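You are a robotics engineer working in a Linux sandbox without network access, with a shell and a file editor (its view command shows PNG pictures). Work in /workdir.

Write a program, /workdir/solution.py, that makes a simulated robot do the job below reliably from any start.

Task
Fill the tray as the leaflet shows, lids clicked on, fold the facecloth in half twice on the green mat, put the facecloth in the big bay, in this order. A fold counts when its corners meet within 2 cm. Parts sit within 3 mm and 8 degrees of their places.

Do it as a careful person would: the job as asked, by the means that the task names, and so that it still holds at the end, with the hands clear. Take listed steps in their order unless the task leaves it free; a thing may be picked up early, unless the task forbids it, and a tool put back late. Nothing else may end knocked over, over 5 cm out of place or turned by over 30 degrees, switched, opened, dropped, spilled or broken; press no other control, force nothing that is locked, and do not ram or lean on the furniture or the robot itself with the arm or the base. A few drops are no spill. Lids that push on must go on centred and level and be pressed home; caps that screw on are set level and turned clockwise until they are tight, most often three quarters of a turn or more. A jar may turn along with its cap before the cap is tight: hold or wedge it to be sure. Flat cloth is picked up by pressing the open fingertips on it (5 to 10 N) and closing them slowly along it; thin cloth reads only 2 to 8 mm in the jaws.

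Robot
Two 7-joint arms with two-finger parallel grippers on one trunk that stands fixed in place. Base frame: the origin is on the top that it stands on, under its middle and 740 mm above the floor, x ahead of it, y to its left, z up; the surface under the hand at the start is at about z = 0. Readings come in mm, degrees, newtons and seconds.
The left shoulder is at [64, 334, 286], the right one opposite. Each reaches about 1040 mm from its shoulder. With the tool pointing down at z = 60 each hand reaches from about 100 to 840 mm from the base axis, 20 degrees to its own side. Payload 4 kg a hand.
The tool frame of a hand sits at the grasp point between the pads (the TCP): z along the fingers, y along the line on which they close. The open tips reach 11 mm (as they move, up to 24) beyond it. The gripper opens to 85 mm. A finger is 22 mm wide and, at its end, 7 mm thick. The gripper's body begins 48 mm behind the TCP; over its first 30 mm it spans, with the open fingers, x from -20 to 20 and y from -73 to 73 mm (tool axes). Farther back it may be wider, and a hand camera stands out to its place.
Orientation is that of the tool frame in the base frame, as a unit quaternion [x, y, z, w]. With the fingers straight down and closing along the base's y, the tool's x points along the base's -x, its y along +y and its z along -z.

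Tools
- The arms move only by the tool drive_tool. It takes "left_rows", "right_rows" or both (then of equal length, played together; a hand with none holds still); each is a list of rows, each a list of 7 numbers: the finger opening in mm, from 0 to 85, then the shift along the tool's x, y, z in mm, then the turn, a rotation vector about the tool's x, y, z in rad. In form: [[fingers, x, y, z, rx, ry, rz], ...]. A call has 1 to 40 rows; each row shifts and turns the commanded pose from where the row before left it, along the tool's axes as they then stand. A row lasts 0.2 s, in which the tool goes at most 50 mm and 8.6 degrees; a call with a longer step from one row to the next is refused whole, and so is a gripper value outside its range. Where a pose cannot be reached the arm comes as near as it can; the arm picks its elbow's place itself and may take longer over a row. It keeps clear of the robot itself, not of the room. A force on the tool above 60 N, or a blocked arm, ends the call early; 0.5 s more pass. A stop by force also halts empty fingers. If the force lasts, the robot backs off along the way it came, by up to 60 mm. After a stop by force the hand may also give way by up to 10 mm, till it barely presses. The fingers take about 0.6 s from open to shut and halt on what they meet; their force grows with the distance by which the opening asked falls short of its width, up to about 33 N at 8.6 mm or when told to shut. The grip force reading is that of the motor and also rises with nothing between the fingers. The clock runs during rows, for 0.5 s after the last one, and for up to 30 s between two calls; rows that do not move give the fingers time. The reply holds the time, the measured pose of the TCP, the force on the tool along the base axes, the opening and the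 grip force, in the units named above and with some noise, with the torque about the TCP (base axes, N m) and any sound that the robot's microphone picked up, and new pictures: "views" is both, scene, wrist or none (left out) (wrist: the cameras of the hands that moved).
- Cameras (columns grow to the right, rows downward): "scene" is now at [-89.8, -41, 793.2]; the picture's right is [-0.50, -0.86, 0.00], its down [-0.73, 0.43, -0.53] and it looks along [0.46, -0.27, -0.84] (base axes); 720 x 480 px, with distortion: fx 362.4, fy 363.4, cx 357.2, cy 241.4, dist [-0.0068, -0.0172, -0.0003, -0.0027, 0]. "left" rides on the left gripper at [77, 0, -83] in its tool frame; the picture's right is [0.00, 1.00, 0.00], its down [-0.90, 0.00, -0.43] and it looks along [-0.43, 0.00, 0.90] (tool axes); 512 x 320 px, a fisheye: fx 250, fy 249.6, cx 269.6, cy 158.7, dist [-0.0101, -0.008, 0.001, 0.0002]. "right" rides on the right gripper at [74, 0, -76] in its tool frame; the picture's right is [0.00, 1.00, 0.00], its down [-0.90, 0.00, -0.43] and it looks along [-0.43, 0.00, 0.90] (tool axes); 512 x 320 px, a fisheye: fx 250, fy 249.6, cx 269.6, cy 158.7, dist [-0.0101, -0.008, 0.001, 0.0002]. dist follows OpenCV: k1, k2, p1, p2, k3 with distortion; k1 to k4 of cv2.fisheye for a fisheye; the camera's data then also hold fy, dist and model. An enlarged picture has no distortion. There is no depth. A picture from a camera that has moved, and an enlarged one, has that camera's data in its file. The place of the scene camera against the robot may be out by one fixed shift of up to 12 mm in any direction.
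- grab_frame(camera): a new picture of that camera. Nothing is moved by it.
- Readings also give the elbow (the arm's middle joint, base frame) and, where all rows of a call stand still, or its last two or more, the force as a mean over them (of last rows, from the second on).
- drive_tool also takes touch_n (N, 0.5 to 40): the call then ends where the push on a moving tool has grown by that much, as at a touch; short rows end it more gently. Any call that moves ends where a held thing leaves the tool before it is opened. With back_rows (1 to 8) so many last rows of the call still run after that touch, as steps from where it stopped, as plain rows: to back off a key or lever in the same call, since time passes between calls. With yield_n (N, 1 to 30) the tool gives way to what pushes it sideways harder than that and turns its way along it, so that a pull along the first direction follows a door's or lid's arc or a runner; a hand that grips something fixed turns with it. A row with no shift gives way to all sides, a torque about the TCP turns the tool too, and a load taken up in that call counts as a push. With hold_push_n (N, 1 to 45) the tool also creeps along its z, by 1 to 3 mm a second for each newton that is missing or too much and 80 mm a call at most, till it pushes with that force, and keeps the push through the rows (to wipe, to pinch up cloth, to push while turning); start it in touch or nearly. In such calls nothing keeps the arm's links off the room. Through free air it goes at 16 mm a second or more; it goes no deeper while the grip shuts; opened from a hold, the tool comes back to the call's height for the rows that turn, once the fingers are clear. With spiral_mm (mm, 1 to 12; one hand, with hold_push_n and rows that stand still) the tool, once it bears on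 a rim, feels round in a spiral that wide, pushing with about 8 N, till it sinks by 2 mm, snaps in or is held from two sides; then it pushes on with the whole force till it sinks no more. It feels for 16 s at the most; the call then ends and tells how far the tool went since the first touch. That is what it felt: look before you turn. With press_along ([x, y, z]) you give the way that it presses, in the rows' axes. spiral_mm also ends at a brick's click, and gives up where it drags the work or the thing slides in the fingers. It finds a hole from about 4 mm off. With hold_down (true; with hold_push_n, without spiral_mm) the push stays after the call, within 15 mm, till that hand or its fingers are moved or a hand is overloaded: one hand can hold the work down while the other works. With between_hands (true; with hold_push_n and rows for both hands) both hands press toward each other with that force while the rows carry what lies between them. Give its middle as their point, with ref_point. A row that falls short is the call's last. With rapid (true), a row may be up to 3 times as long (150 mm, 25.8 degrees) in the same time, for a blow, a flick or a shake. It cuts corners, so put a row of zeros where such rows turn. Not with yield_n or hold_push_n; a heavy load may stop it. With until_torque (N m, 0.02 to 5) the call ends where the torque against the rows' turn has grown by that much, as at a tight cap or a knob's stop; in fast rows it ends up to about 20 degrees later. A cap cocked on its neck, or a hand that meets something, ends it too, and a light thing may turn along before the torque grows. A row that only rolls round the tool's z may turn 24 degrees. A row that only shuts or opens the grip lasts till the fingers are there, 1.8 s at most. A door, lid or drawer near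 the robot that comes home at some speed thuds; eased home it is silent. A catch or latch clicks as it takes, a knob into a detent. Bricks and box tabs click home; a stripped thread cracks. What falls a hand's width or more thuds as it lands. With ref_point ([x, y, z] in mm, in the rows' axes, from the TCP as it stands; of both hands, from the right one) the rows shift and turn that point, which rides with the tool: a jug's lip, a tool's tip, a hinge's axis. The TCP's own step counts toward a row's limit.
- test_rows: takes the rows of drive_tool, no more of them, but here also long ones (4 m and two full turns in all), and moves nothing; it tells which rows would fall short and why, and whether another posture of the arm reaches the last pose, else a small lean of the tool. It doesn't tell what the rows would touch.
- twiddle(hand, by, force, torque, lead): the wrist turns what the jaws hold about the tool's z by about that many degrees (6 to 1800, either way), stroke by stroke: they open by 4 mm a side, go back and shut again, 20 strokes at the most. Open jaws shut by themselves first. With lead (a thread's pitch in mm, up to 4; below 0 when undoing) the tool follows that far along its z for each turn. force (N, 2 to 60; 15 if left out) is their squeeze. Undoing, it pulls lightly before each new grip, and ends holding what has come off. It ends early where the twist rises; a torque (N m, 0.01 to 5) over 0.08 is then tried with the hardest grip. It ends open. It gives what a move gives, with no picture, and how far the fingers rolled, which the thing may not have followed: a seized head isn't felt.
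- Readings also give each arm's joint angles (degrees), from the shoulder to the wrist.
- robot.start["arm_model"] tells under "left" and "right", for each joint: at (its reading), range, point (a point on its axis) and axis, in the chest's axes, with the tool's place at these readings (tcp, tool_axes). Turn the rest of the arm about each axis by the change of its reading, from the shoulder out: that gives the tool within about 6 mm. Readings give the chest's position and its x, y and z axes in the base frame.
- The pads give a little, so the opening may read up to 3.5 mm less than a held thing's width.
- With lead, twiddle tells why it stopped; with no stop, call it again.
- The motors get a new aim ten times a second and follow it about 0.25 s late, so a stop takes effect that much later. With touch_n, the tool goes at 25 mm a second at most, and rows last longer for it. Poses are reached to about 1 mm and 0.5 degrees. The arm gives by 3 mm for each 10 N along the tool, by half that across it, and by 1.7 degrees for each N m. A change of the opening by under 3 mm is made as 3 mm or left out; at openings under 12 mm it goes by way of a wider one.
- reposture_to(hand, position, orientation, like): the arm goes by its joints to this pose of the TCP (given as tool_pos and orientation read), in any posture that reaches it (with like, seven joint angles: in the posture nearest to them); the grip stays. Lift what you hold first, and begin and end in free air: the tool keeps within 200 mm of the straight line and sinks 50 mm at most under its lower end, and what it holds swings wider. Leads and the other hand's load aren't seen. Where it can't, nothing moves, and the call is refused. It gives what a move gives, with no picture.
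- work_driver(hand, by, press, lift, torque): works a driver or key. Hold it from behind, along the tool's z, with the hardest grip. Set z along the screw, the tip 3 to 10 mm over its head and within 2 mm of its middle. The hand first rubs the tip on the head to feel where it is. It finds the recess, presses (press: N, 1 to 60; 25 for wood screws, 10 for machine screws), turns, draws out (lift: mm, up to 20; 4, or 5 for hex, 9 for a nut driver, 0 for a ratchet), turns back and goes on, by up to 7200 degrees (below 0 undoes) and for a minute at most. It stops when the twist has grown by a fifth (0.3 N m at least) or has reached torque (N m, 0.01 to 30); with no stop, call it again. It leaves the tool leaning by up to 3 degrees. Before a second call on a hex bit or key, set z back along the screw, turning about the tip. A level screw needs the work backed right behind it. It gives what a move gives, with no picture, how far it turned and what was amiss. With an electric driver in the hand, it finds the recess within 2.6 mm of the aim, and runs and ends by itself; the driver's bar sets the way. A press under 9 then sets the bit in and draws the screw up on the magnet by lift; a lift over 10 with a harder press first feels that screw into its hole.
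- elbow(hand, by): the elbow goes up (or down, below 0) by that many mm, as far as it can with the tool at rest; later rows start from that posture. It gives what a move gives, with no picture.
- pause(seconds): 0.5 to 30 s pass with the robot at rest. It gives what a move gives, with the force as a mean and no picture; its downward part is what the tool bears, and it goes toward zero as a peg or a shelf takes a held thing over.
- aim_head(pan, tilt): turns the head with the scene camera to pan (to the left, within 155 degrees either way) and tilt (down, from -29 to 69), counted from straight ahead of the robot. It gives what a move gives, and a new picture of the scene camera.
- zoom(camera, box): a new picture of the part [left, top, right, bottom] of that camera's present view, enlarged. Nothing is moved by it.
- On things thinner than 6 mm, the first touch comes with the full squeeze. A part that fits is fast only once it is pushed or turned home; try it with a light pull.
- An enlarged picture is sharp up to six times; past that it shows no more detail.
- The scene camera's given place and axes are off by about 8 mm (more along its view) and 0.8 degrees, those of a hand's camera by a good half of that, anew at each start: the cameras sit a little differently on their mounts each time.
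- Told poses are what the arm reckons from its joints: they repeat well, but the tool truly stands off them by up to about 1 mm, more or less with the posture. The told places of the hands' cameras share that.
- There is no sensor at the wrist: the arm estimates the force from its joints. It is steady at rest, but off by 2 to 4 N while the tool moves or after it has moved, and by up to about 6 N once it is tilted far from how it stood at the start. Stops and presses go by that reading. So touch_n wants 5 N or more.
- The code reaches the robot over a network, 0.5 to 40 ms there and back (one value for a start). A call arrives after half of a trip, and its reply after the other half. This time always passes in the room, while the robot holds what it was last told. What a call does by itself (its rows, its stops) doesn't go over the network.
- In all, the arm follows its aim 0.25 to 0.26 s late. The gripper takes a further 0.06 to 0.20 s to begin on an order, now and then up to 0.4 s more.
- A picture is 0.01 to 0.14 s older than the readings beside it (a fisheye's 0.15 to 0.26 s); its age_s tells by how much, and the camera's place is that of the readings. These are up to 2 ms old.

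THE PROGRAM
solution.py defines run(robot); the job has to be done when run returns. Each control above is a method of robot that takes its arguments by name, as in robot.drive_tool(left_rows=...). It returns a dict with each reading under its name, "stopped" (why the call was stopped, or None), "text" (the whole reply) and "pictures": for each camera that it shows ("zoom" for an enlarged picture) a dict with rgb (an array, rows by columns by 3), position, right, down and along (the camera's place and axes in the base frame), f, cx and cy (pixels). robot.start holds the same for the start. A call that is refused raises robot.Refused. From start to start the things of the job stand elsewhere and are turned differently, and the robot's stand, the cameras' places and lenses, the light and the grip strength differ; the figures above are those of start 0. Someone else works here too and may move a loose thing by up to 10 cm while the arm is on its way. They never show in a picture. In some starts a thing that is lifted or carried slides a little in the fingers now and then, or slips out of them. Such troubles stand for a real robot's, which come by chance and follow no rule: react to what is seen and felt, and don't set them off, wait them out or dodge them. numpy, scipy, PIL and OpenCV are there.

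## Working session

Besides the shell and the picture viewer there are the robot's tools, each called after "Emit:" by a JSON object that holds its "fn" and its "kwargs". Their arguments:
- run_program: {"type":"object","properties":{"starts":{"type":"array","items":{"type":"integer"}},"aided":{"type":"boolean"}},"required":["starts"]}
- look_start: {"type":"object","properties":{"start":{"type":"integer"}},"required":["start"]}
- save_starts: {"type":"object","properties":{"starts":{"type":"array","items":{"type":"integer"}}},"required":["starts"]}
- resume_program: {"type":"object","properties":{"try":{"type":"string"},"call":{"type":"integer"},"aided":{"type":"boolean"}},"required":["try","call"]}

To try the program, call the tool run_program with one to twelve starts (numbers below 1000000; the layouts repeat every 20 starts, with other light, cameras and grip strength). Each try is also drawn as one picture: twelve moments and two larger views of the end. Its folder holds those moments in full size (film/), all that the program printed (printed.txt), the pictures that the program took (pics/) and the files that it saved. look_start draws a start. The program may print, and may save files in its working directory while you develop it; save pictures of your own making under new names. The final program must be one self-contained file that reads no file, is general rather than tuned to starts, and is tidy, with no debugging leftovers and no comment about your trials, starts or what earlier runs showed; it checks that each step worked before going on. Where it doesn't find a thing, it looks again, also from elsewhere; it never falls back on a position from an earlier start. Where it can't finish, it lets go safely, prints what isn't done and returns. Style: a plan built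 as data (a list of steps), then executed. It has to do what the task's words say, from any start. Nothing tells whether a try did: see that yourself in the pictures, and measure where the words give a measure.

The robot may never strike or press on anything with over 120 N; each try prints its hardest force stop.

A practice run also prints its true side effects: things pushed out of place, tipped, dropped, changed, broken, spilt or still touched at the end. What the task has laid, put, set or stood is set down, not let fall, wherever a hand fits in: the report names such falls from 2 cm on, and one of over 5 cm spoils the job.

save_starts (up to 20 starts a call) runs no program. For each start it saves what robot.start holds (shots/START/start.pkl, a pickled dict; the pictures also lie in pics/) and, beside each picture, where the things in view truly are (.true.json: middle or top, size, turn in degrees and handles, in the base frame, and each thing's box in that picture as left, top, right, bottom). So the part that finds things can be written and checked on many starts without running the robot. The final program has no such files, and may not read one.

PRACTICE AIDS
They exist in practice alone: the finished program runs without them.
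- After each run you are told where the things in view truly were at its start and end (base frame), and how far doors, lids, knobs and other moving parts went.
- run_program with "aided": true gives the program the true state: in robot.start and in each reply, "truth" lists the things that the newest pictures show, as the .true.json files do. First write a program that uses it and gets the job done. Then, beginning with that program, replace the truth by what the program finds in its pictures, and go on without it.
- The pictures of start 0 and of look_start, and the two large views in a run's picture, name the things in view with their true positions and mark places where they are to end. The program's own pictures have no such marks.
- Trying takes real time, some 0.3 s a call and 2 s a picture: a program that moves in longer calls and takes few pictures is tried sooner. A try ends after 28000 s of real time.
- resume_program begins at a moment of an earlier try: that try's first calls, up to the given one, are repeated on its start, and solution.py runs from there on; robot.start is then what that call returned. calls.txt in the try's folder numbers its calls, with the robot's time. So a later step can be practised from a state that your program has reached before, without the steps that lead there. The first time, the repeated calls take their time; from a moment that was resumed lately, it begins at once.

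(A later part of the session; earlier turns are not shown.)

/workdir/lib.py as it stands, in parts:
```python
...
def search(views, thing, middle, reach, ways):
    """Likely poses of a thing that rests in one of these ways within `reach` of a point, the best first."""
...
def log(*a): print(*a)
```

```bash
cd /workdir && grep -n "" runs/036_start185/log.txt | awk -F: '$1>100' | cut -c1-260 | head -90
```

```text
101:  led (4.1, 1) (4.3, 0) n167 T[[171,-18,3],[160,191,67],[-125,181,63],[-126,-11,4]] D[219 285 201 296] open 0.72 top 92.0 l2:23 r1:20
102:  see area 0.85 (-128,-15|0.9) (-124,235|1.0) (58,241|0.0) (166,253|0.1) (172,-20|1.0) n173 T[[171,-18,3],[140,263,3],[-122,213,3],[-126,-11,4]] D[283 268 224 296] open 0.88 top 31.0 
103:stage 0 -1 None 454.5
104:  touch 4.33 -1.2
105:  pinch left [-112.6 -18.8] way 86 face -4 lean 24 z 6.5 w 4.1 n176 T[[171,-18,3],[140,263,3],[-122,212,3],[-120,19,5]] D[283 268 193 293] open 0.86 top 31.0 l3:11
106:  touch 1.86 3.3
107:  pinch right [156.5 -23.4] way 91 face 2 lean 12 z 4.2 w 4.9 n179 T[[169,15,4],[141,263,3],[-122,212,3],[-119,18,6]] D[249 268 194 288] open 0.83 top 31.0 l3:10 r0:13
108:  led (3.5, 1) (4.1, 2) n180 T[[165,162,282],[159,215,18],[-134,180,17],[-122,162,283]] D[269 295 267 288] open 0.18 top 295.0 l3:10 r0:14
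109:  led (3.5, 1) (4.1, 0) n181 T[[167,-28,135],[158,111,3],[-134,142,3],[-123,-27,134]] D[192 294 214 290] open 0.63 top 147.0 l3:10 r0:13
110:  corner left [-139.5 151.7] n182 T[[167,-28,135],[158,111,3],[-134,142,3],[-123,-27,134]] D[192 294 214 290] open 0.63 top 147.0 l3:10 r0:13
111:  corner right [160.7 140.3] n183 T[[167,-28,135],[158,111,3],[-134,142,3],[-123,-27,134]] D[192 294 214 290] open 0.63 top 147.0 l3:10 r0:13
112:  led (3.5, 0) (4.1, 0) n184 T[[147,82,38],[155,102,3],[-134,142,3],[-142,93,39]] D[41 292 61 289] open 0.48 top 51.0 l3:10 r0:13
113:  corner left [-146. 159.] n185 T[[147,82,38],[155,102,3],[-134,142,3],[-142,93,39]] D[41 292 61 289] open 0.48 top 51.0 l3:10 r0:13
114:  corner right [155. 124.] n186 T[[147,82,38],[155,102,3],[-134,142,3],[-142,93,39]] D[41 292 61 289] open 0.48 top 51.0 l3:10 r0:13
115:  led (3.5, 0) (4.1, 0) n187 T[[140,84,26],[154,105,3],[-135,143,3],[-149,118,26]] D[34 291 36 291] open 0.47 top 39.0 l3:10 r0:14
116:  corner left [-144. 170.] n188 T[[140,84,26],[154,105,3],[-135,143,3],[-149,118,26]] D[34 291 36 291] open 0.47 top 39.0 l3:10 r0:14
117:  corner right [147.7 116.2] n189 T[[140,84,26],[154,105,3],[-135,143,3],[-149,118,27]] D[34 291 37 291] open 0.47 top 39.0 l3:10 r0:14
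118:  led (3.5, 0) (4.1, 0) n190 T[[130,82,21],[148,121,3],[-140,152,3],[-156,135,21]] D[46 290 29 291] open 0.47 top 33.0 l3:10 r0:14
119:  corner left [-132.4 183.4] n191 T[[130,82,21],[148,121,3],[-140,152,3],[-156,135,21]] D[46 290 29 291] open 0.47 top 33.0 l3:10 r0:14
120:  corner right [146. 122.] n192 T[[130,82,21],[149,121,3],[-140,152,3],[-156,135,21]] D[47 290 29 291] open 0.47 top 33.0 l3:10 r0:14
121:   lines [(18, 0.32)]
122:   lines []
123:  gap left hem -11 side -1 length 139 width 205 depth 128 over 11 [22.5 0.] n197 T[[131,108,40],[148,123,3],[-141,152,3],[-156,160,28]] D[44 290 30 291] open 0.48 top 40.0 
124:   lines [(12, 0.52)]
125:   lines [(7, 0.25)]
126:  gap right hem 2 side 1 length 133 width 217 depth 135 over -2 [13. 9.] n199 T[[131,108,40],[148,123,3],[-141,152,3],[-156,160,28]] D[44 290 30 291] open 0.48 top 40.0 
127:GAP 6 24.03 true [17 23 275 290 291 306] n199
128:  tuck right [-4. 16. 29. 97. -9. 69. 20.] [-26. 16. -1. 97. 0. 68. 11.]
129:  touch 9.7 -2.0
130:  pinch left [-12.5 74.6] way 90 face 0 lean 0 z 10.1 w 0.0 n204 T[[131,108,40],[148,123,3],[-141,152,3],[-156,162,27]] D[44 290 30 292] open 0.48 top 40.0 l2:137
131:  touch 8.4 -0.1
132:  pinch left [-12.5 74.6] way 90 face 0 lean 0 z 8.6 w 3.5 n210 T[[129,107,38],[148,121,3],[-141,153,3],[-156,162,28]] D[42 291 30 290] open 0.44 top 38.0 l2:139
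133:  led (3.5, 1) n211 T[[41,45,8],[149,113,3],[-142,152,3],[-91,79,13]] D[128 294 90 136] open 0.61 top 79.0 l0:126
134:  # 215 left hand out of reach, approached as far as the arm can : row 1 (row 1: the arm would meet the other arm; short by 8.0 mm and 0.0 degrees)
135:  # 215 the right upper arm leant on something, up to 7 N : 
136:  see area 0.44 (-53,-75|0.1) (-175,-2|0.8) (-164,48|0.5) (144,88|0.5) (90,-59|0.5) n216 T[[42,45,10],[149,113,3],[-142,152,3],[-95,78,13]] D[127 294 89 141] open 0.64 top 41.0 
137:  STOP 217 stopped (left hand): the arm was blocked (arm near the other arm); the commanded pose is now the measured one
138:  # 217 the right upper arm leant on something, up to 6 N : 
139:  # 217 stopped (left hand) : the arm was blocked (arm near the other arm); the commanded pose is now the measured one
140:  tuck left [64. 33. -29. 99. 32. 31. -66.] [82. 30. -2. 100. 2. 28. -39.]
141:stage 2 0 None 538.4
142:  # 218 left hand out of reach, approached as far as the arm can : row 1 (row 1: the arm would meet the other arm; short by 12.0 mm and 0.0 degrees)
143:  tuck left [82. 29. -2. 99. 2. 29. -39.] [95. 30. 18. 100. -19. 30. -22.]
144:  # 220 left hand out of reach, approached as far as the arm can : row 1 (row 1: the arm would meet the other arm; short by 14.0 mm and 0.0 degrees)
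145:  see area 0.45 (-52,-75|0.1) (-175,-1|0.8) (-165,49|0.4) (144,89|0.4) (89,-59|0.5) n221 T[[42,45,10],[149,113,3],[-142,152,3],[-95,78,13]] D[127 294 89 141] open 0.64 top 41.0 
146:  # 222 left hand out of reach, approached as far as the arm can : row 1 (row 1: the arm would meet the other arm; short by 16.0 mm and 0.0 degrees)
147:  touch 6.0 1.4
148:  pinch left [-159.9 5.5] way 66 face -24 lean 0 z 5.6 w 6.4 n226 T[[42,45,11],[149,114,3],[-142,179,3],[-103,73,15]] D[127 298 114 148] open 0.65 top 39.0 l3:64
149:  led (3.5, 5) n227 T[[230,75,156],[241,35,82],[194,14,278],[195,102,396]] D[85 203 147 244] open 0.16 top 435.0 l3:49
150:  led (3.5, 0) n228 T[[-17,134,3],[-25,81,3],[-217,195,3],[-236,263,3]] D[54 224 71 255] open 0.42 top 51.0 l2:46
151:  see area 0.37 (-231,173|0.4) (-202,266|0.4) (-52,232|0.0) (34,171|0.8) (9,88|0.0) (-18,47|0.8) n230 T[[-17,134,3],[-25,81,3],[-217,195,3],[-236,263,3]] D[54 224 71 255] open 0.42 top 51.0 l2:46
152:  touch 4.86 3.6
153:  pinch right [18.3 164.5] way -201 face 68 lean 4 z 6.5 w 8.7 n233 T[[-27,143,14],[-25,84,3],[-217,195,3],[-236,263,3]] D[60 221 71 242] open 0.38 top 51.0 l2:46 r0:39
154:  led (7.5, 2) n238 T[[-142,141,396],[-166,79,264],[-212,187,108],[-55,163,162]] D[148 195 168 251] open 0.15 top 425.0 r0:36
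155:  led (7.5, 1) n239 T[[155,-21,80],[133,-67,3],[-53,109,7],[140,41,3]] D[92 256 204 100] open 0.37 top 107.0 r0:37
156:ve
157:    return self.rig.move({self: poses}, speed, rest, **options)
158:           ~~~~~~~~~~~~~^^^^^^^^^^^^^^^^^^^^^^^^^^^^^^^^^^^^^^^
159:  File "solution.py", line 434, in move
160:    return self.drive(rows, **options)
161:           ~~~~~~~~~~^^^^^^^^^^^^^^^^^
162:  File "solution.py", line 409, in drive
163:    reply = self.call("drive_tool", **lists, **options)
164:  File "solution.py", line 2483, in _dcall
165:    if time.time()-T0>CAP[0]: raise TimeoutError
166:                              ^^^^^^^^^^^^^^^^^^
167:TimeoutError
168:
```

```bash
cd /workdir && sed -n 205,224p runs/036_start185/calls.txt | cut -c1-420; grep -l "leant" runs/03[3-6]*/log.txt; grep -h "leant" runs/03[3-6]*/log.txt | head -20
```

```text
205 517.0 s drive_tool
206 518.6 s drive_tool
207 520.3 s drive_tool
208 521.7 s drive_tool
209 523.0 s drive_tool
210 525.9 s drive_tool
211 529.9 s drive_tool
212 531.2 s drive_tool
213 532.8 s drive_tool
214 534.5 s drive_tool
215 535.9 s drive_tool
216 536.0 s zoom
217 538.4 s reposture_to
218 539.2 s drive_tool
219 541.0 s reposture_to
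220 541.9 s drive_tool
221 542.0 s zoom
222 543.5 s drive_tool
223 545.2 s drive_tool
224 547.7 s drive_tool
runs/036_start185/log.txt
  # 215 the right upper arm leant on something, up to 7 N : 
  # 217 the right upper arm leant on something, up to 6 N : 
```

```bash
cd /workdir && cat src/b_robot.py
```

```text
# ---------------------------------------------------------------- the robot

UPPER_ARM, FOREARM, WRIST_TO_TCP = 421.0, 314.0, 309.5
ROW_TIME = 0.2
FAST, STEADY, CARRYING, SLOW = 230.0, 130.0, 90.0, 50.0


def tip_reach(opening):
    """How far the fingertips stand beyond the TCP at this opening."""
    return float(np.interp(opening, [0, 20, 40, 60, 70, 85], [24.0, 24.1, 22.5, 19.0, 16.4, 11.0]))


class Hand:
    def __init__(self, rig, side):
        self.rig, self.side = rig, side
        start = rig.robot.start
        points = np.array(start["arm_model"][side]["point"]) + start["chest position"]
        self.shoulder = at_height(points[0], points[1][2])
        self.lens = start["pictures"][side]
        self.camera = self.pose.inverse @ Pose(self.lens["position"], camera_axes(self.lens))
        self.wrist = wrist_shape(self.camera.at)
        self.mount = np.zeros(6)
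        self.table_tint = usual_tint(self.lens["rgb"])
        self.fingers = 85.0

    @property
    def other(self):
        return self.rig.left if self is self.rig.right else self.rig.right

    def reading(self, name):
        return np.array(self.rig.readings[f"{self.side}_{name}"], float)

    @property
    def pose(self):
        return Pose(self.reading("tool_pos"), Rotation.from_quat(self.reading("orientation")).as_matrix())

    @property
    def width(self):
        return float(self.reading("width"))

    @property
    def force(self):
        return self.reading("ft_force")

    def outward(self, point):
        return heading(np.asarray(point) - self.shoulder)

    def wrist_angles(self, pose):
        """The forearm's twist, the wrist's bend and the hand's roll at this pose, with the elbow up."""
        span = pose @ [0, 0, -WRIST_TO_TCP] - self.shoulder
        length, out = norm(span), toward(heading(span))
        cosine = (length ** 2 + FOREARM ** 2 - UPPER_ARM ** 2) / (2 * length * FOREARM)
        dip = np.arccos(np.clip(cosine, -1, 1)) - np.arcsin(span[2] / length)
        forearm = [-UP * np.cos(dip) - out * np.sin(dip), [-out[1], out[0], 0], out * np.cos(dip) - UP * np.sin(dip)]
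        (_, _, xz), (_, _, yz), (zx, zy, zz) = np.array(forearm) @ pose.axes
        return np.degrees([np.arctan2(yz, xz), np.arccos(np.clip(zz, -1, 1)), np.arctan2(zy, zx)])

    def roll(self, pose):
        """How far the camera is turned from facing away from the shoulder; the joint ends at 175."""
        return self.wrist_angles(pose)[2]

    def slack(self, pose):
        """The least room, in mm or degrees, that the joints have at this pose."""
        length = norm(pose @ [0, 0, -WRIST_TO_TCP] - self.shoulder)
        twist, bend, roll = np.abs(self.wrist_angles(pose))
        return min(UPPER_ARM + FOREARM - 6 - length, length - 262, 110 - twist, 114 - bend, bend - 12, 155 - roll)

    def leaned(self, point, facing, room=8):
        """The most upright pose at this point that the arm reaches with some room."""
        poses = [Pose(point, hand_axes(facing, sign * lean, self.outward(point)))
                 for lean in range(0, 61, 3) for sign in (-1, 1)]
        return next((p for p in poses if self.slack(p) >= room), None) or max(poses, key=self.slack)

    def drawn_in(self, pose):
        """This pose, drawn toward the shoulder as far as the arm's length asks."""
        span = pose @ [0, 0, -WRIST_TO_TCP] - self.shoulder
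        excess = norm(span[:2]) - np.sqrt(max((UPPER_ARM + FOREARM - 11) ** 2 - span[2] ** 2, 0))
        return pose.shifted(-toward(heading(span)) * max(excess, 0))

    def between(self, start, goal):
        """The straight way between two poses as a function of the share gone, and its turn in degrees."""
        (facing, lean), (goal_facing, goal_lean) = split_axes(start.axes), split_axes(goal.axes)
        rolled = self.roll(goal) - self.roll(start)
        swing = rolled + wrap(goal_facing - facing - rolled)

        def pose_at(share):
            return Pose(start.at + (goal.at - start.at) * share,
                        turn(lean + (goal_lean - lean) * share) @ hand_axes(facing + swing * share))
        return pose_at, abs(swing) * 0.3 + np.hypot(swing * 0.7, np.degrees(norm(goal_lean - lean)))

    def move(self, *poses, speed=FAST, fingers=None, rest=0, **options):
        if fingers is not None:
            self.fingers = float(np.clip(fingers, 0, 85))
        return self.rig.move({self: poses}, speed, rest, **options)

    def shift(self, by, **options):
        return self.move(self.pose.shifted(by), **options)

    def settle_at(self, pose, within=0.35):
        """Goes to a pose nearby and takes out what is left of the error."""
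        for _ in range(3):
            if norm(self.pose.at - pose.at) < within and self.pose.angle_to(pose) < 0.4:
                break
            self.move(pose, speed=SLOW, rest=1)

    def tuck_elbow(self):
        """Turns an elbow that has drifted back to its place, a little away from the other arm."""
        angles = self.reading("joint angles")
        drift = angles[2] - (40 if self is self.rig.left else -10)
        if abs(drift) > 28:
            like = angles - drift * np.array([0.75, 0, 1, 0, -0.3, 0, 0])
            with contextlib.suppress(StepFailed):
                self.rig.call("reposture_to", hand=self.side, position=self.reading("tool_pos").tolist(),
                              orientation=self.reading("orientation").tolist(), like=like.tolist())
            log('  tuck', self.side, angles.round(), self.reading("joint angles").round())

    def set_fingers(self, opening, rows=1, rest=1, **options):
        steps = list(np.linspace(min(self.width, 85), opening, rows + 1)[1:]) + [opening] * rest
        self.fingers = float(opening)
        return self.rig.drive({self: [[w, 0, 0, 0, 0, 0, 0] for w in np.clip(steps, 0, 85)]}, **options)

    def stay(self, rows, **options):
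        return self.rig.drive({self: [[self.fingers, 0, 0, 0, 0, 0, 0]] * rows}, **options)

    def press_down(self, force, rows, **options):
        return self.stay(rows, hold_push_n=force, press_along=(-UP @ self.pose.axes).tolist(), **options)

    def bodies(self):
        return [(gripper_shape(round(self.width)), self.pose), (self.wrist, self.pose)]

    def gap_to_other(self, pose, other_pose=None, limit=30.0):
        """The room between both hands at these poses."""
        for pair in itertools.product(*((gripper_shape(40), hand.wrist) for hand in (self, self.other))):
            limit = gap_between(pair[0], pose, pair[1], other_pose or self.other.pose, limit)
        return limit

    def look(self, point=None, radius=None):
        """An enlarged picture around a point, or a wide one of all that lies before the fingers."""
        height, width = self.lens["rgb"].shape[:2]
        middle, half = np.array([self.lens["cx"], 140.0]), 140.0
        if point is not None:
            local = (self.pose @ self.camera).inverse @ point - self.mount[:3]
            off_axis = np.arctan2(norm(local[:2]), local[2])
            middle = unit(local[:2]) * off_axis * self.lens["f"] + [self.lens["cx"], self.lens["cy"]]
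            half = float(np.clip(self.lens["f"] * np.arctan2(radius, norm(local)), 36, 150))
        middle = np.clip(middle, half, [width - half, height - half])
        box = [int(round(v)) for v in (*(middle - half), *(middle + half))]
        return View(self.rig.call("zoom", camera=self.side, box=box)["pictures"]["zoom"], self)


class Rig:
    """The robot with its latest readings."""

    def __init__(self, robot):
        self.robot = robot
        self.readings = dict(robot.start)
        self.clicks = 0
        self.left, self.right = Hand(self, "left"), Hand(self, "right")

    def call(self, name, **arguments):
        try:
            reply = getattr(self.robot, name)(**arguments)
        except self.robot.Refused as refusal:
            raise StepFailed(f"the robot refused {name}: {refusal}") from None
        self.readings.update(reply)
        self.clicks += any(sound in str(reply.get("heard")) for sound in ("click", "snap"))
        return reply

    def drive(self, rows, **options):
        """Plays rows for one hand or both; returns the reply of the last call made."""
        for first in range(0, len(next(iter(rows.values()))), 40):
            lists = {f"{hand.side}_rows": np.array(r[first:first + 40], float).tolist() for hand, r in rows.items()}
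            reply = self.call("drive_tool", **lists, **options)
            if reply["stopped"]:
                break
        return reply

    def move(self, paths, speed=FAST, rest=0, **options):
        """Takes each hand through its poses, all in step, easing in and out."""
        last = {hand: hand.pose for hand in paths}
        rows = {hand: [] for hand in paths}
        legs = list(zip(*paths.values()))
        for number, goals in enumerate(legs):
            ways = {hand: hand.between(last[hand], goal) for hand, goal in zip(paths, goals)}
            count = max(max(norm(way(1).at - way(0).at) / (speed * ROW_TIME), angle / np.clip(speed / 20, 3, 7.5))
                        for way, angle in ways.values())
            steps = [1.0] * max(1, int(np.ceil(count)))
            if speed > SLOW and count > 0.6:
                steps = [0.45] * (number == 0) + steps + [0.6, 0.25] * (number == len(legs) - 1)
            for share in np.cumsum(steps) / sum(steps):
                for hand, (way, _) in ways.items():
                    pose = way(share)
                    rows[hand].append([hand.fingers, *(last[hand].inverse @ pose.at),
                                       *turn_between(last[hand].axes, pose.axes)])
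                    last[hand] = pose
        for hand in paths:
            rows[hand] += [[hand.fingers, 0, 0, 0, 0, 0, 0]] * rest
        return self.drive(rows, **options)
```

```bash
cd /workdir && cat > a.py <<'E'
import re,glob,sys
for f in sorted(glob.glob('runs/03[3-6]_start*/log.txt')):
    L=open(f).read().split('\n')
    for i,l in enumerate(L):
        if l.startswith('stage') and l.split()[2 if len(l.split())>4 else 1]=='-1':
            leds=[]
            for m in L[i+1:i+14]:
                if m.startswith('stage'): break
                if m.startswith('  led'): leds.append(m)
            see=[m for m in L[max(0,i-3):i] if m.startswith('  see')]
            if len(leds)<2 or not see: continue
            def T(m): return eval(re.search(r'T(\[\[.*?\]\])',m).group(1))
            t0,t1,t2=T(see[-1]),T(leds[0]),T(leds[1])
            low=sorted([k for k in range(4) if t1[k][2]<150],key=lambda k:t1[k][0])
            if len(low)!=2: continue
            print(f[5:8],f[14:17],' | '.join(str([t[k] for k in low]) for t in (t0,t1,t2)))
E
python3 a.py; grep -n "def plan_route" -A45 src/e_bench.py; grep -n "def travel" -A22 src/e_bench.py; grep -n "def look_from" -A12 src/e_bench.py
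```

```text
033 144 [[-125, 207, 4], [165, 197, 20]] | [[-132, 129, 24], [162, 169, 21]] | [[-131, 159, 8], [165, 161, 8]]
033 144 [[-123, 214, 3], [167, 204, 26]] | [[-127, 140, 18], [170, 161, 20]] | [[-126, 163, 8], [169, 165, 9]]
033 145 [[-121, 213, 20], [165, 200, 18]] | [[-146, 174, 32], [147, 146, 10]] | [[-151, 146, 4], [145, 174, 8]]
033 146 [[-119, 224, 3], [172, 200, 8]] | [[-124, 152, 20], [174, 147, 24]] | [[-124, 150, 7], [171, 154, 6]]
033 148 [[-119, 221, 3], [169, 209, 6]] | [[-123, 139, 19], [174, 163, 21]] | [[-124, 164, 5], [171, 161, 8]]
033 149 [[-116, 170, 14], [170, 176, 26]] | [[-121, 142, 22], [170, 168, 26]] | [[-122, 157, 5], [172, 152, 8]]
033 150 [[-117, 142, 15], [167, 193, 3]] | [[-119, 134, 22], [170, 129, 33]] | [[-119, 145, 8], [177, 133, 4]]
033 151 [[-107, 230, 4], [180, 178, 21]] | [[-131, 137, 22], [163, 171, 21]] | [[-134, 141, 7], [162, 154, 7]]
033 152 [[-122, 209, 4], [167, 206, 13]] | [[-133, 151, 21], [163, 162, 21]] | [[-134, 151, 7], [161, 160, 7]]
033 153 [[-122, 195, 11], [166, 192, 27]] | [[-129, 141, 21], [167, 153, 22]] | [[-129, 152, 4], [165, 156, 5]]
033 154 [[-128, 191, 13], [164, 159, 27]] | [[-128, 130, 22], [168, 147, 23]] | [[-127, 160, 3], [168, 155, 8]]
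033 155 [[-119, 215, 5], [171, 199, 12]] | [[-127, 146, 22], [167, 159, 22]] | [[-128, 154, 8], [166, 158, 9]]
034 157 [[-123, 167, 16], [170, 183, 23]] | [[-134, 148, 22], [162, 149, 20]] | [[-133, 159, 7], [162, 161, 7]]
034 158 [[-130, 135, 19], [159, 188, 16]] | [[-126, 144, 20], [169, 140, 26]] | [[-125, 155, 3], [171, 148, 3]]
034 161 [[-106, 224, 6], [172, 184, 20]] | [[-128, 140, 21], [164, 163, 21]] | [[-129, 155, 5], [163, 161, 6]]
034 162 [[-118, 220, 3], [173, 204, 3]] | [[-129, 159, 22], [170, 158, 21]] | [[-129, 155, 7], [167, 157, 4]]
034 163 [[-126, 194, 17], [169, 189, 3]] | [[-129, 143, 20], [167, 129, 25]] | [[-127, 153, 3], [169, 151, 3]]
034 168 [[-118, 227, 3], [164, 184, 20]] | [[-136, 151, 23], [162, 153, 20]] | [[-133, 159, 6], [163, 161, 6]]
034 169 [[-118, 205, 7], [166, 174, 18]] | [[-129, 156, 22], [163, 174, 22]] | [[-129, 156, 7], [165, 160, 7]]
034 171 [[-121, 224, 4], [169, 197, 14]] | [[-130, 137, 23], [167, 147, 22]] | [[-131, 156, 6], [165, 156, 9]]
035 172 [[-121, 216, 3], [170, 191, 24]] | [[-129, 140, 24], [166, 172, 20]] | [[-130, 159, 6], [164, 163, 9]]
035 172 [[-124, 221, 4], [163, 213, 9]] | [[-130, 146, 23], [166, 167, 18]] | [[-133, 154, 7], [162, 162, 9]]
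035 172 [[-132, 205, 4], [154, 221, 4]] | [[-128, 142, 22], [169, 153, 21]] | [[-129, 154, 6], [165, 158, 10]]
035 173 [[-102, 191, 18], [164, 243, 3]] | [[-131, 140, 24], [163, 137, 22]] | [[-132, 145, 3], [164, 151, 3]]
035 174 [[-130, 188, 17], [158, 194, 20]] | [[-138, 142, 11], [160, 144, 8]] | [[-131, 174, 8], [162, 172, 3]]
035 175 [[-123, 202, 14], [161, 221, 4]] | [[-128, 144, 7], [167, 164, 6]] | [[-126, 159, 7], [165, 157, 5]]
035 175 [[-123, 218, 10], [160, 224, 13]] | [[-131, 141, 8], [164, 166, 6]] | [[-126, 166, 5], [167, 147, 9]]
035 176 [[-123, 218, 12], [164, 217, 7]] | [[-127, 137, 10], [167, 158, 14]] | [[-125, 174, 5], [169, 171, 7]]
035 177 [[-121, 191, 3], [172, 177, 17]] | [[-125, 138, 14], [173, 146, 19]] | [[-121, 171, 5], [174, 166, 5]]
035 179 [[-128, 225, 3], [162, 190, 21]] | [[-140, 146, 22], [156, 163, 19]] | [[-138, 161, 6], [157, 166, 9]]
035 180 [[-124, 206, 20], [160, 209, 8]] | [[-142, 144, 16], [152, 162, 8]] | [[-139, 171, 3], [153, 181, 5]]
035 180 [[-140, 181, 14], [136, 226, 5]] | [[-116, 160, 37], [173, 172, 23]] | [[-117, 145, 3], [173, 163, 11]]
035 181 [[-124, 205, 3], [164, 217, 7]] | [[-130, 147, 21], [164, 169, 21]] | [[-131, 154, 6], [162, 156, 10]]
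035 181 [[-128, 210, 8], [164, 214, 10]] | [[-123, 154, 18], [172, 149, 21]] | [[-125, 162, 3], [172, 154, 9]]
035 182 [[-126, 197, 14], [156, 221, 5]] | [[-105, 165, 15], [151, 248, 18]] | [[-92, 137, 3], [166, 160, 4]]
035 182 [[-97, 216, 9], [163, 216, 4]] | [[-100, 146, 69], [154, 128, 23]] | [[-109, 113, 4], [147, 153, 5]]
035 182 [[-121, 203, 14], [114, 256, 3]] | [[-107, 191, 48], [153, 204, 24]] | [[-105, 134, 4], [152, 168, 6]]
035 182 [[-105, 226, 13], [164, 214, 5]] | [[-111, 190, 62], [161, 185, 21]] | [[-115, 127, 10], [158, 164, 6]]
035 183 [[-121, 203, 11], [167, 214, 8]] | [[-126, 137, 8], [167, 167, 9]] | [[-125, 167, 4], [168, 172, 7]]
035 183 [[-121, 210, 10], [169, 210, 4]] | [[-115, 129, 9], [180, 135, 20]] | [[-117, 179, 5], [179, 167, 4]]
036 184 [[-133, 201, 22], [145, 237, 4]] | [[-131, 187, 13], [159, 207, 15]] | [[-129, 146, 3], [164, 109, 3]]
036 184 [[-133, 207, 3], [164, 204, 3]] | [[-133, 175, 11], [163, 196, 12]] | [[-131, 149, 3], [165, 149, 3]]
036 185 [[-122, 213, 3], [140, 263, 3]] | [[-134, 180, 17], [159, 215, 18]] | [[-134, 142, 3], [158, 111, 3]]
036 186 [[-135, 197, 11], [143, 238, 4]] | [[-124, 204, 13], [166, 212, 17]] | [[-128, 138, 3], [162, 156, 3]]
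036 186 [[-113, 226, 5], [165, 208, 15]] | [[-122, 211, 16], [165, 199, 12]] | [[-130, 159, 3], [166, 161, 3]]
036 187 [[-122, 224, 4], [167, 183, 22]] | [[-134, 197, 17], [159, 201, 13]] | [[-132, 161, 3], [161, 162, 3]]
036 187 [[-129, 220, 3], [160, 216, 9]] | [[-133, 192, 12], [159, 215, 13]] | [[-132, 152, 3], [163, 150, 3]]
036 188 [[-124, 215, 3], [159, 181, 19]] | [[-137, 190, 16], [158, 202, 13]] | [[-132, 115, 3], [164, 145, 3]]
036 188 [[-127, 189, 27], [152, 252, 3]] | [[-140, 164, 16], [152, 209, 13]] | [[-144, 151, 3], [152, 161, 3]]
036 188 [[-125, 212, 8], [163, 207, 15]] | [[-129, 216, 18], [153, 217, 16]] | [[-137, 154, 3], [157, 160, 3]]
036 189 [[-111, 211, 3], [172, 197, 13]] | [[-135, 194, 14], [159, 203, 12]] | [[-124, 167, 3], [159, 168, 12]]
036 189 [[-121, 188, 7], [173, 176, 30]] | [[-130, 155, 11], [163, 182, 12]] | [[-128, 168, 3], [166, 168, 8]]
036 190 [[-125, 157, 20], [163, 180, 27]] | [[-131, 189, 12], [162, 178, 11]] | [[-130, 152, 3], [162, 158, 3]]
036 191 [[-116, 208, 15], [176, 211, 9]] | [[-121, 196, 13], [171, 202, 26]] | [[-127, 152, 3], [171, 150, 3]]
036 191 [[-123, 206, 5], [172, 196, 20]] | [[-132, 179, 12], [164, 181, 10]] | [[-127, 178, 3], [169, 173, 3]]
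036 191 [[-136, 194, 23], [151, 211, 21]] | [[-130, 198, 16], [162, 200, 13]] | [[-132, 149, 3], [159, 154, 3]]
036 192 [[-114, 223, 6], [174, 210, 5]] | [[-129, 198, 13], [167, 196, 12]] | [[-126, 172, 3], [173, 165, 3]]
036 192 [[-126, 230, 3], [167, 207, 3]] | [[-134, 206, 16], [160, 203, 12]] | [[-134, 158, 3], [163, 164, 3]]
036 193 [[-125, 211, 13], [163, 211, 3]] | [[-137, 165, 18], [161, 159, 10]] | [[-134, 166, 3], [163, 170, 6]]
036 194 [[-127, 170, 22], [164, 159, 20]] | [[-132, 181, 15], [161, 207, 13]] | [[-132, 154, 3], [162, 164, 3]]
036 195 [[-123, 224, 4], [164, 216, 4]] | [[-133, 179, 13], [161, 183, 11]] | [[-130, 170, 3], [161, 125, 3]]
34:def plan_route(bench, hand, goal, load):
35-    """Poses that lead to the goal. A load goes round things rather than high over them, and keeps to the tray."""
36-    start, margin = hand.pose, 9 if load else 18
37-    relief = Relief(bench.others(MAT), margin)
38-    cloud = [gripper_shape(round(opening)).crust for opening in {hand.width, max(hand.fingers, hand.width)}]
39-    cloud = np.vstack([*cloud, hand.wrist.crust[::2], *([load[1] @ load[0].shape.crust] if load else [])])
40-    shares = np.linspace(0, 1, 49)
41-    turns = [hand.between(start, goal)[0](share).axes for share in shares]
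42-    vias = (start.at + goal.at) / 2 + grid(160, 80)
43-    if load:
44-        vias = np.vstack([vias[len(vias) // 2], bench.poses[TRAY] @ (grid(160, 40) * [1, 0.85, 0] + [100, -25, 0])])
45-    vias[:, 2] = (start.at[2] + goal.at[2]) / 2
46-    tracks = []
47-    for via in vias:
48-        bend = np.clip(round(48 * norm(via - start.at) / (norm(via - start.at) + norm(goal.at - via) + 1e-6)), 1, 47)
49-        tracks.append(np.vstack([np.linspace(start.at, via, bend, endpoint=False), np.linspace(via, goal.at, 49 - bend)]))
50-    tracks = np.array(tracks)
51-    lifts = np.transpose([relief.lift(tracks[:, k, None] + cloud @ axes.T) for k, axes in enumerate(turns)]) + margin + 2
52-    routes = []
53-    for track, lift in zip(tracks, lifts if load else np.maximum(lifts, 0)):
54-        steps = np.r_[0, np.linalg.norm(np.diff(track[:, :2], axis=0), axis=1) + start.angle_to(goal) / 48]
55-        ramps = 1.5 * np.abs(steps.cumsum() - steps.cumsum()[:, None])
56-        track[:, 2] = (ndimage.maximum_filter1d(track[:, 2] + lift, 3) - ramps).max(1)
57-        climb = np.abs(np.diff(np.r_[start.at[2], track[:, 2], goal.at[2]])).sum()
58-        cost = steps.sum() + climb + 20 * max(track[:, 2].max() - max(420, start.at[2], goal.at[2]), 0)
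59-        if load:
60-            beside_tray = np.any(np.abs(bench.poses[TRAY].inverse @ track)[:, :2] > [90, 150], 1)
61-            cost += steps @ ((track[:, 2] + (goal @ load[1]).at[2] - goal.at[2]).clip(0) * (1 + 2 * beside_tray)) / 15
62-        routes.append((cost, track))
63-    routes = [[Pose(*entry) for entry in zip(track, turns)] for _, track in sorted(routes, key=lambda r: r[0])[:25]]
64-    apart = min(hand.gap_to_other(start), hand.gap_to_other(goal)) - 8
65-    route = next((r for r in routes if all(hand.slack(hand.drawn_in(pose)) > -4 for pose in r[::4])
66-                  and all(hand.gap_to_other(pose) > apart for pose in r[::-4])), routes[0])
67-    return [hand.drawn_in(pose) for pose in thinned([start, *route, goal])[1:-1]] + [goal]
68-
69-
70-def thinned(poses, tolerance=2.0):
71-    """Leaves out the poses that lie on the straight way between their neighbours."""
72-    points = np.array([[*pose.at, 0] for pose in poses])
73-    points[1:, 3] = np.cumsum([a.angle_to(b) for a, b in itertools.pairwise(poses)])
74-    offsets, span = points - points[0], points[-1] - points[0]
75-    misses = np.linalg.norm(offsets - np.clip(offsets @ unit(span), 0, norm(span))[:, None] * unit(span), axis=1)
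76-    if misses.max() < tolerance:
77-        return [poses[0], poses[-1]]
78-    return thinned(poses[:misses.argmax() + 1]) + thinned(poses[misses.argmax():])[1:]
79-
116:    def travel(self, hand, goal, load=None, speed=FAST, rest=2):
117-        """Takes the hand to a pose past whatever stands between; `load` is a held thing with its pose in the hand."""
118-        return hand.move(*plan_route(self, hand, goal, load), speed=speed, rest=rest)
119-
120-    def look_from(self, hand, point, facing=None):
121-        self.travel(hand, hand.leaned(point, hand.outward(point) if facing is None else facing))
122-        return hand.look()
123-
124-    def spot(self, views, thing, middle, reach, ways=None, needed=SEEN):
125-        """Searches the views for a thing and notes its pose; tells whether it was there."""
126-        tolerance = max(1.0, thing.shape.radius / 60)
127-        ways = ways or turned_ways(thing, Pose(), 0, thing.period)
128-        own = [thing, *(rider for rider, carrier in self.carriers.items() if carrier is thing)]
129-        likely = (pose for pose in search(views, thing, at_height(middle, 0), reach, ways)
130-                  if thing is MAT or self.gap(thing.shape, pose.raised(2), own, 0) > -3)
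131-        poses = [refine(views, thing.shape, pose, 4 * tolerance) for pose in itertools.islice(likely, 5)]
132-        scores = [match(views, thing, pose, tolerance=tolerance, screens=self.others(*own))[0] for pose in poses]
133-        log('spot', thing.name, *['%.2f' % s for s in scores], poses and terr(self.rig, thing, poses[np.argmax(scores)]))
134-        if max(scores, default=0) < needed:
135-            return False
136-        self.note(thing, poses[np.argmax(scores)])
137-        return True
138-
120:    def look_from(self, hand, point, facing=None):
121-        self.travel(hand, hand.leaned(point, hand.outward(point) if facing is None else facing))
122-        return hand.look()
123-
124-    def spot(self, views, thing, middle, reach, ways=None, needed=SEEN):
125-        """Searches the views for a thing and notes its pose; tells whether it was there."""
126-        tolerance = max(1.0, thing.shape.radius / 60)
127-        ways = ways or turned_ways(thing, Pose(), 0, thing.period)
128-        own = [thing, *(rider for rider, carrier in self.carriers.items() if carrier is thing)]
129-        likely = (pose for pose in search(views, thing, at_height(middle, 0), reach, ways)
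130-                  if thing is MAT or self.gap(thing.shape, pose.raised(2), own, 0) > -3)
131-        poses = [refine(views, thing.shape, pose, 4 * tolerance) for pose in itertools.islice(likely, 5)]
132-        scores = [match(views, thing, pose, tolerance=tolerance, screens=self.others(*own))[0] for pose in poses]
```

```bash
cd /workdir && grep -n "def hang_between" -A26 src_bak_035/g_cloth.py; grep -n "def fold_hem_over" -A22 src_bak_035/g_cloth.py; cat dev/e21.py; cat dev/e20.py; sed -n 1,30p src/e_bench.py
```

```text
338:def hang_between(bench, span, across, height, right_facing=0):
339-    """Lifts the cloth with both hands, swinging them round each other, till it hangs free at this place across the mat.
340-    The hands twist its corners as little as they can; returns how they face."""
341-    rig, line = bench.rig, hand_line(bench)
342-    hands, shares = (rig.left, rig.right), np.array([0.15, 0.45, 0.75, 1, 1])
343-    middle, gap = fingertips(bench, rig.left) + line / 2, rig.left.gap_to_other(rig.left.pose)
344-    middles = middle + ([20, across, 0] - middle) * shares[:, None] ** 2
345-    middles[:, 2] = 140, 240, 300, max(height, 300), height
346-    halves = np.array([toward(heading(line) * (1 - share)) * span / 2 for share in shares])
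347-    ways, now = dict(zip(hands, (middles - halves, middles + halves))), [facing_of(bench, hand) for hand in hands]
348-    wished = np.array([wrap(now[0] - heading(line)), right_facing])
349-
350-    def turns(ends):
351-        return [start + (end - start) * shares for start, end in zip(now, ends)]
352-
353-    def is_clear(ends):
354-        poses = (map(functools.partial(holding_pose, bench, hand), ways[hand], facings)
355-                 for hand, facings in zip(hands, turns(ends)))
356-        return all(rig.left.gap_to_other(*pair) > min(gap - 6, 18) for pair in zip(*poses))
357-
358-    options = sorted(itertools.product(range(-90, 91, 30), range(-60, 61, 30)), key=lambda ends: norm(wrap(ends - wished)))
359-    facings = next(filter(is_clear, options), (90, 0))
360-    lead(bench, ways, turns(facings), 170)
361-    return facings
362-
363-
364-def lay_out(bench, height, right_facing):
491:def fold_hem_over(bench):
492-    """Lays half of the cloth down and brings the held corners onto the other two; returns those, or None."""
493-    rig, hands = bench.rig, (bench.rig.left, bench.rig.right)
494-    span, far = CLOTH_SIDE - 2 * CORNER_MARGIN, min(far_limit(bench), 162)
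495-    facings = hang_between(bench, span, far, 277)
496-    lead(bench, side_by_side(rig, span, [(-23, 130)]), facings, 180, rest=1)
497-    hem = max(hand.width for hand in hands) < ONE_LAYER and see_hem(bench, standing(20, far - 10))
498-    if not hem:
499-        lead(bench, side_by_side(rig, span, [(-23, 80)]), facings)
500-        let_go(*hands)
501-        return None
502-    for way in ([(-130, 102), (-85, 66), (-58, 34)], [(-43, 22)], [(-40, 18)]):
503-        lead(bench, side_by_side(rig, span, way, hem @ standing(-SHEAR, -7)), [hem.yaw] * 2, CARRYING, rest=1)
504-        hem = see_hem(bench, hem) or hem
505-    let_go(*hands)
506-    return [OpenCorner(hem @ [side * CLOTH_SIDE / 2, 0, 0], -hem.axes[:, 1], -side * hem.axes[:, 0]) for side in (-1, 1)]
507-
508-
509-def smooth_strip(bench, corners):
510-    """Lifts the once folded cloth by its spine and lays it down again, which takes out humps and flaps."""
511-    rig = bench.rig
512-    spine = standing(*np.mean([c.at + c.to_spine * c.depth for c in corners], 0), heading(corners[0].along_hem))
513-    if all(pinch(bench, hand, spine @ [x, -6, 0], [spine.yaw + 90], 40, 8) for hand, x in ((rig.left, -118), (rig.right, 118))):

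CAP[0]=2500
_run=run
PLAN[:]=[s for s in PLAN if 'in its place' not in s.name and 'parts' not in s.name]
PLAN+=PLAN[-5:]
SEATS.clear()
_gap=corner_gap
FORCE=[START%4==0]
def corner_gap(bench,hand,corner,level):
    g=_gap(bench,hand,corner,level)
    if level==6 and hand.side=='right' and FORCE[0]: FORCE[0]=False; return g+100
    return g
def run(robot):
    first=dict(robot.start); first['pictures']={k:{a:b for a,b in p.items() if a!='rgb'} for k,p in first['pictures'].items()}
    pickle.dump(first,open('first.pkl','wb'))
    try: _run(robot)
    except Exception: log(traceback.format_exc()[-500:])

CAP[0]=2600
_run=run
PLAN[:]=[s for s in PLAN if 'in its place' not in s.name and 'parts' not in s.name]
SEATS.clear()
def run(robot):
    first=dict(robot.start); first['pictures']={k:{a:b for a,b in p.items() if a!='rgb'} for k,p in first['pictures'].items()}
    pickle.dump(first,open('first.pkl','wb'))
    try: _run(robot)
    except Exception: log(traceback.format_exc()[-500:])


# ---------------------------------------------------------------- what stands where

LOOKOUT_HEIGHT = 300.0
SEEN, GLIMPSED = 0.45, 0.32
LOOSE_THINGS = (HOLDER, CASE, LID, BRUSH_CAP, TUBE, BALM, BALM_CAP, SOAP)


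class Relief:
    """The height of what stands on the table, each thing widened by a margin."""
    CELL, ORIGIN, CELLS = 3.0, np.array([-400.0, -1200.0]), 600

    def __init__(self, bodies, margin):
        heights = np.zeros((self.CELLS, self.CELLS), np.float32)
        for shape, pose in bodies:
            for solid in shape.solids:
                cells = self.cells(pose @ solid.corners)
                window = tuple(slice(max(low - 1, 0), high + 1) for low, high in zip(cells.min(0), cells.max(0)))
                ground = np.insert(np.stack(np.mgrid[window], -1) * self.CELL + self.ORIGIN, 2, 0, -1)
                entry = solid.entry(pose.inverse @ ground, pose.inverse @ at_height(pose.at, 1e5), -self.CELL / 2)
                heights[window] = np.maximum(heights[window], 1e5 * (1 - entry))
        self.heights = cv2.dilate(heights, disc(round(margin / self.CELL)))

    def cells(self, points):
        return np.clip(np.rint((points[..., :2] - self.ORIGIN) / self.CELL), 0, self.CELLS - 1).astype(int)

    def lift(self, points):
        """For each row of points, how far it must rise to be above everything."""
        cells = self.cells(points)
```

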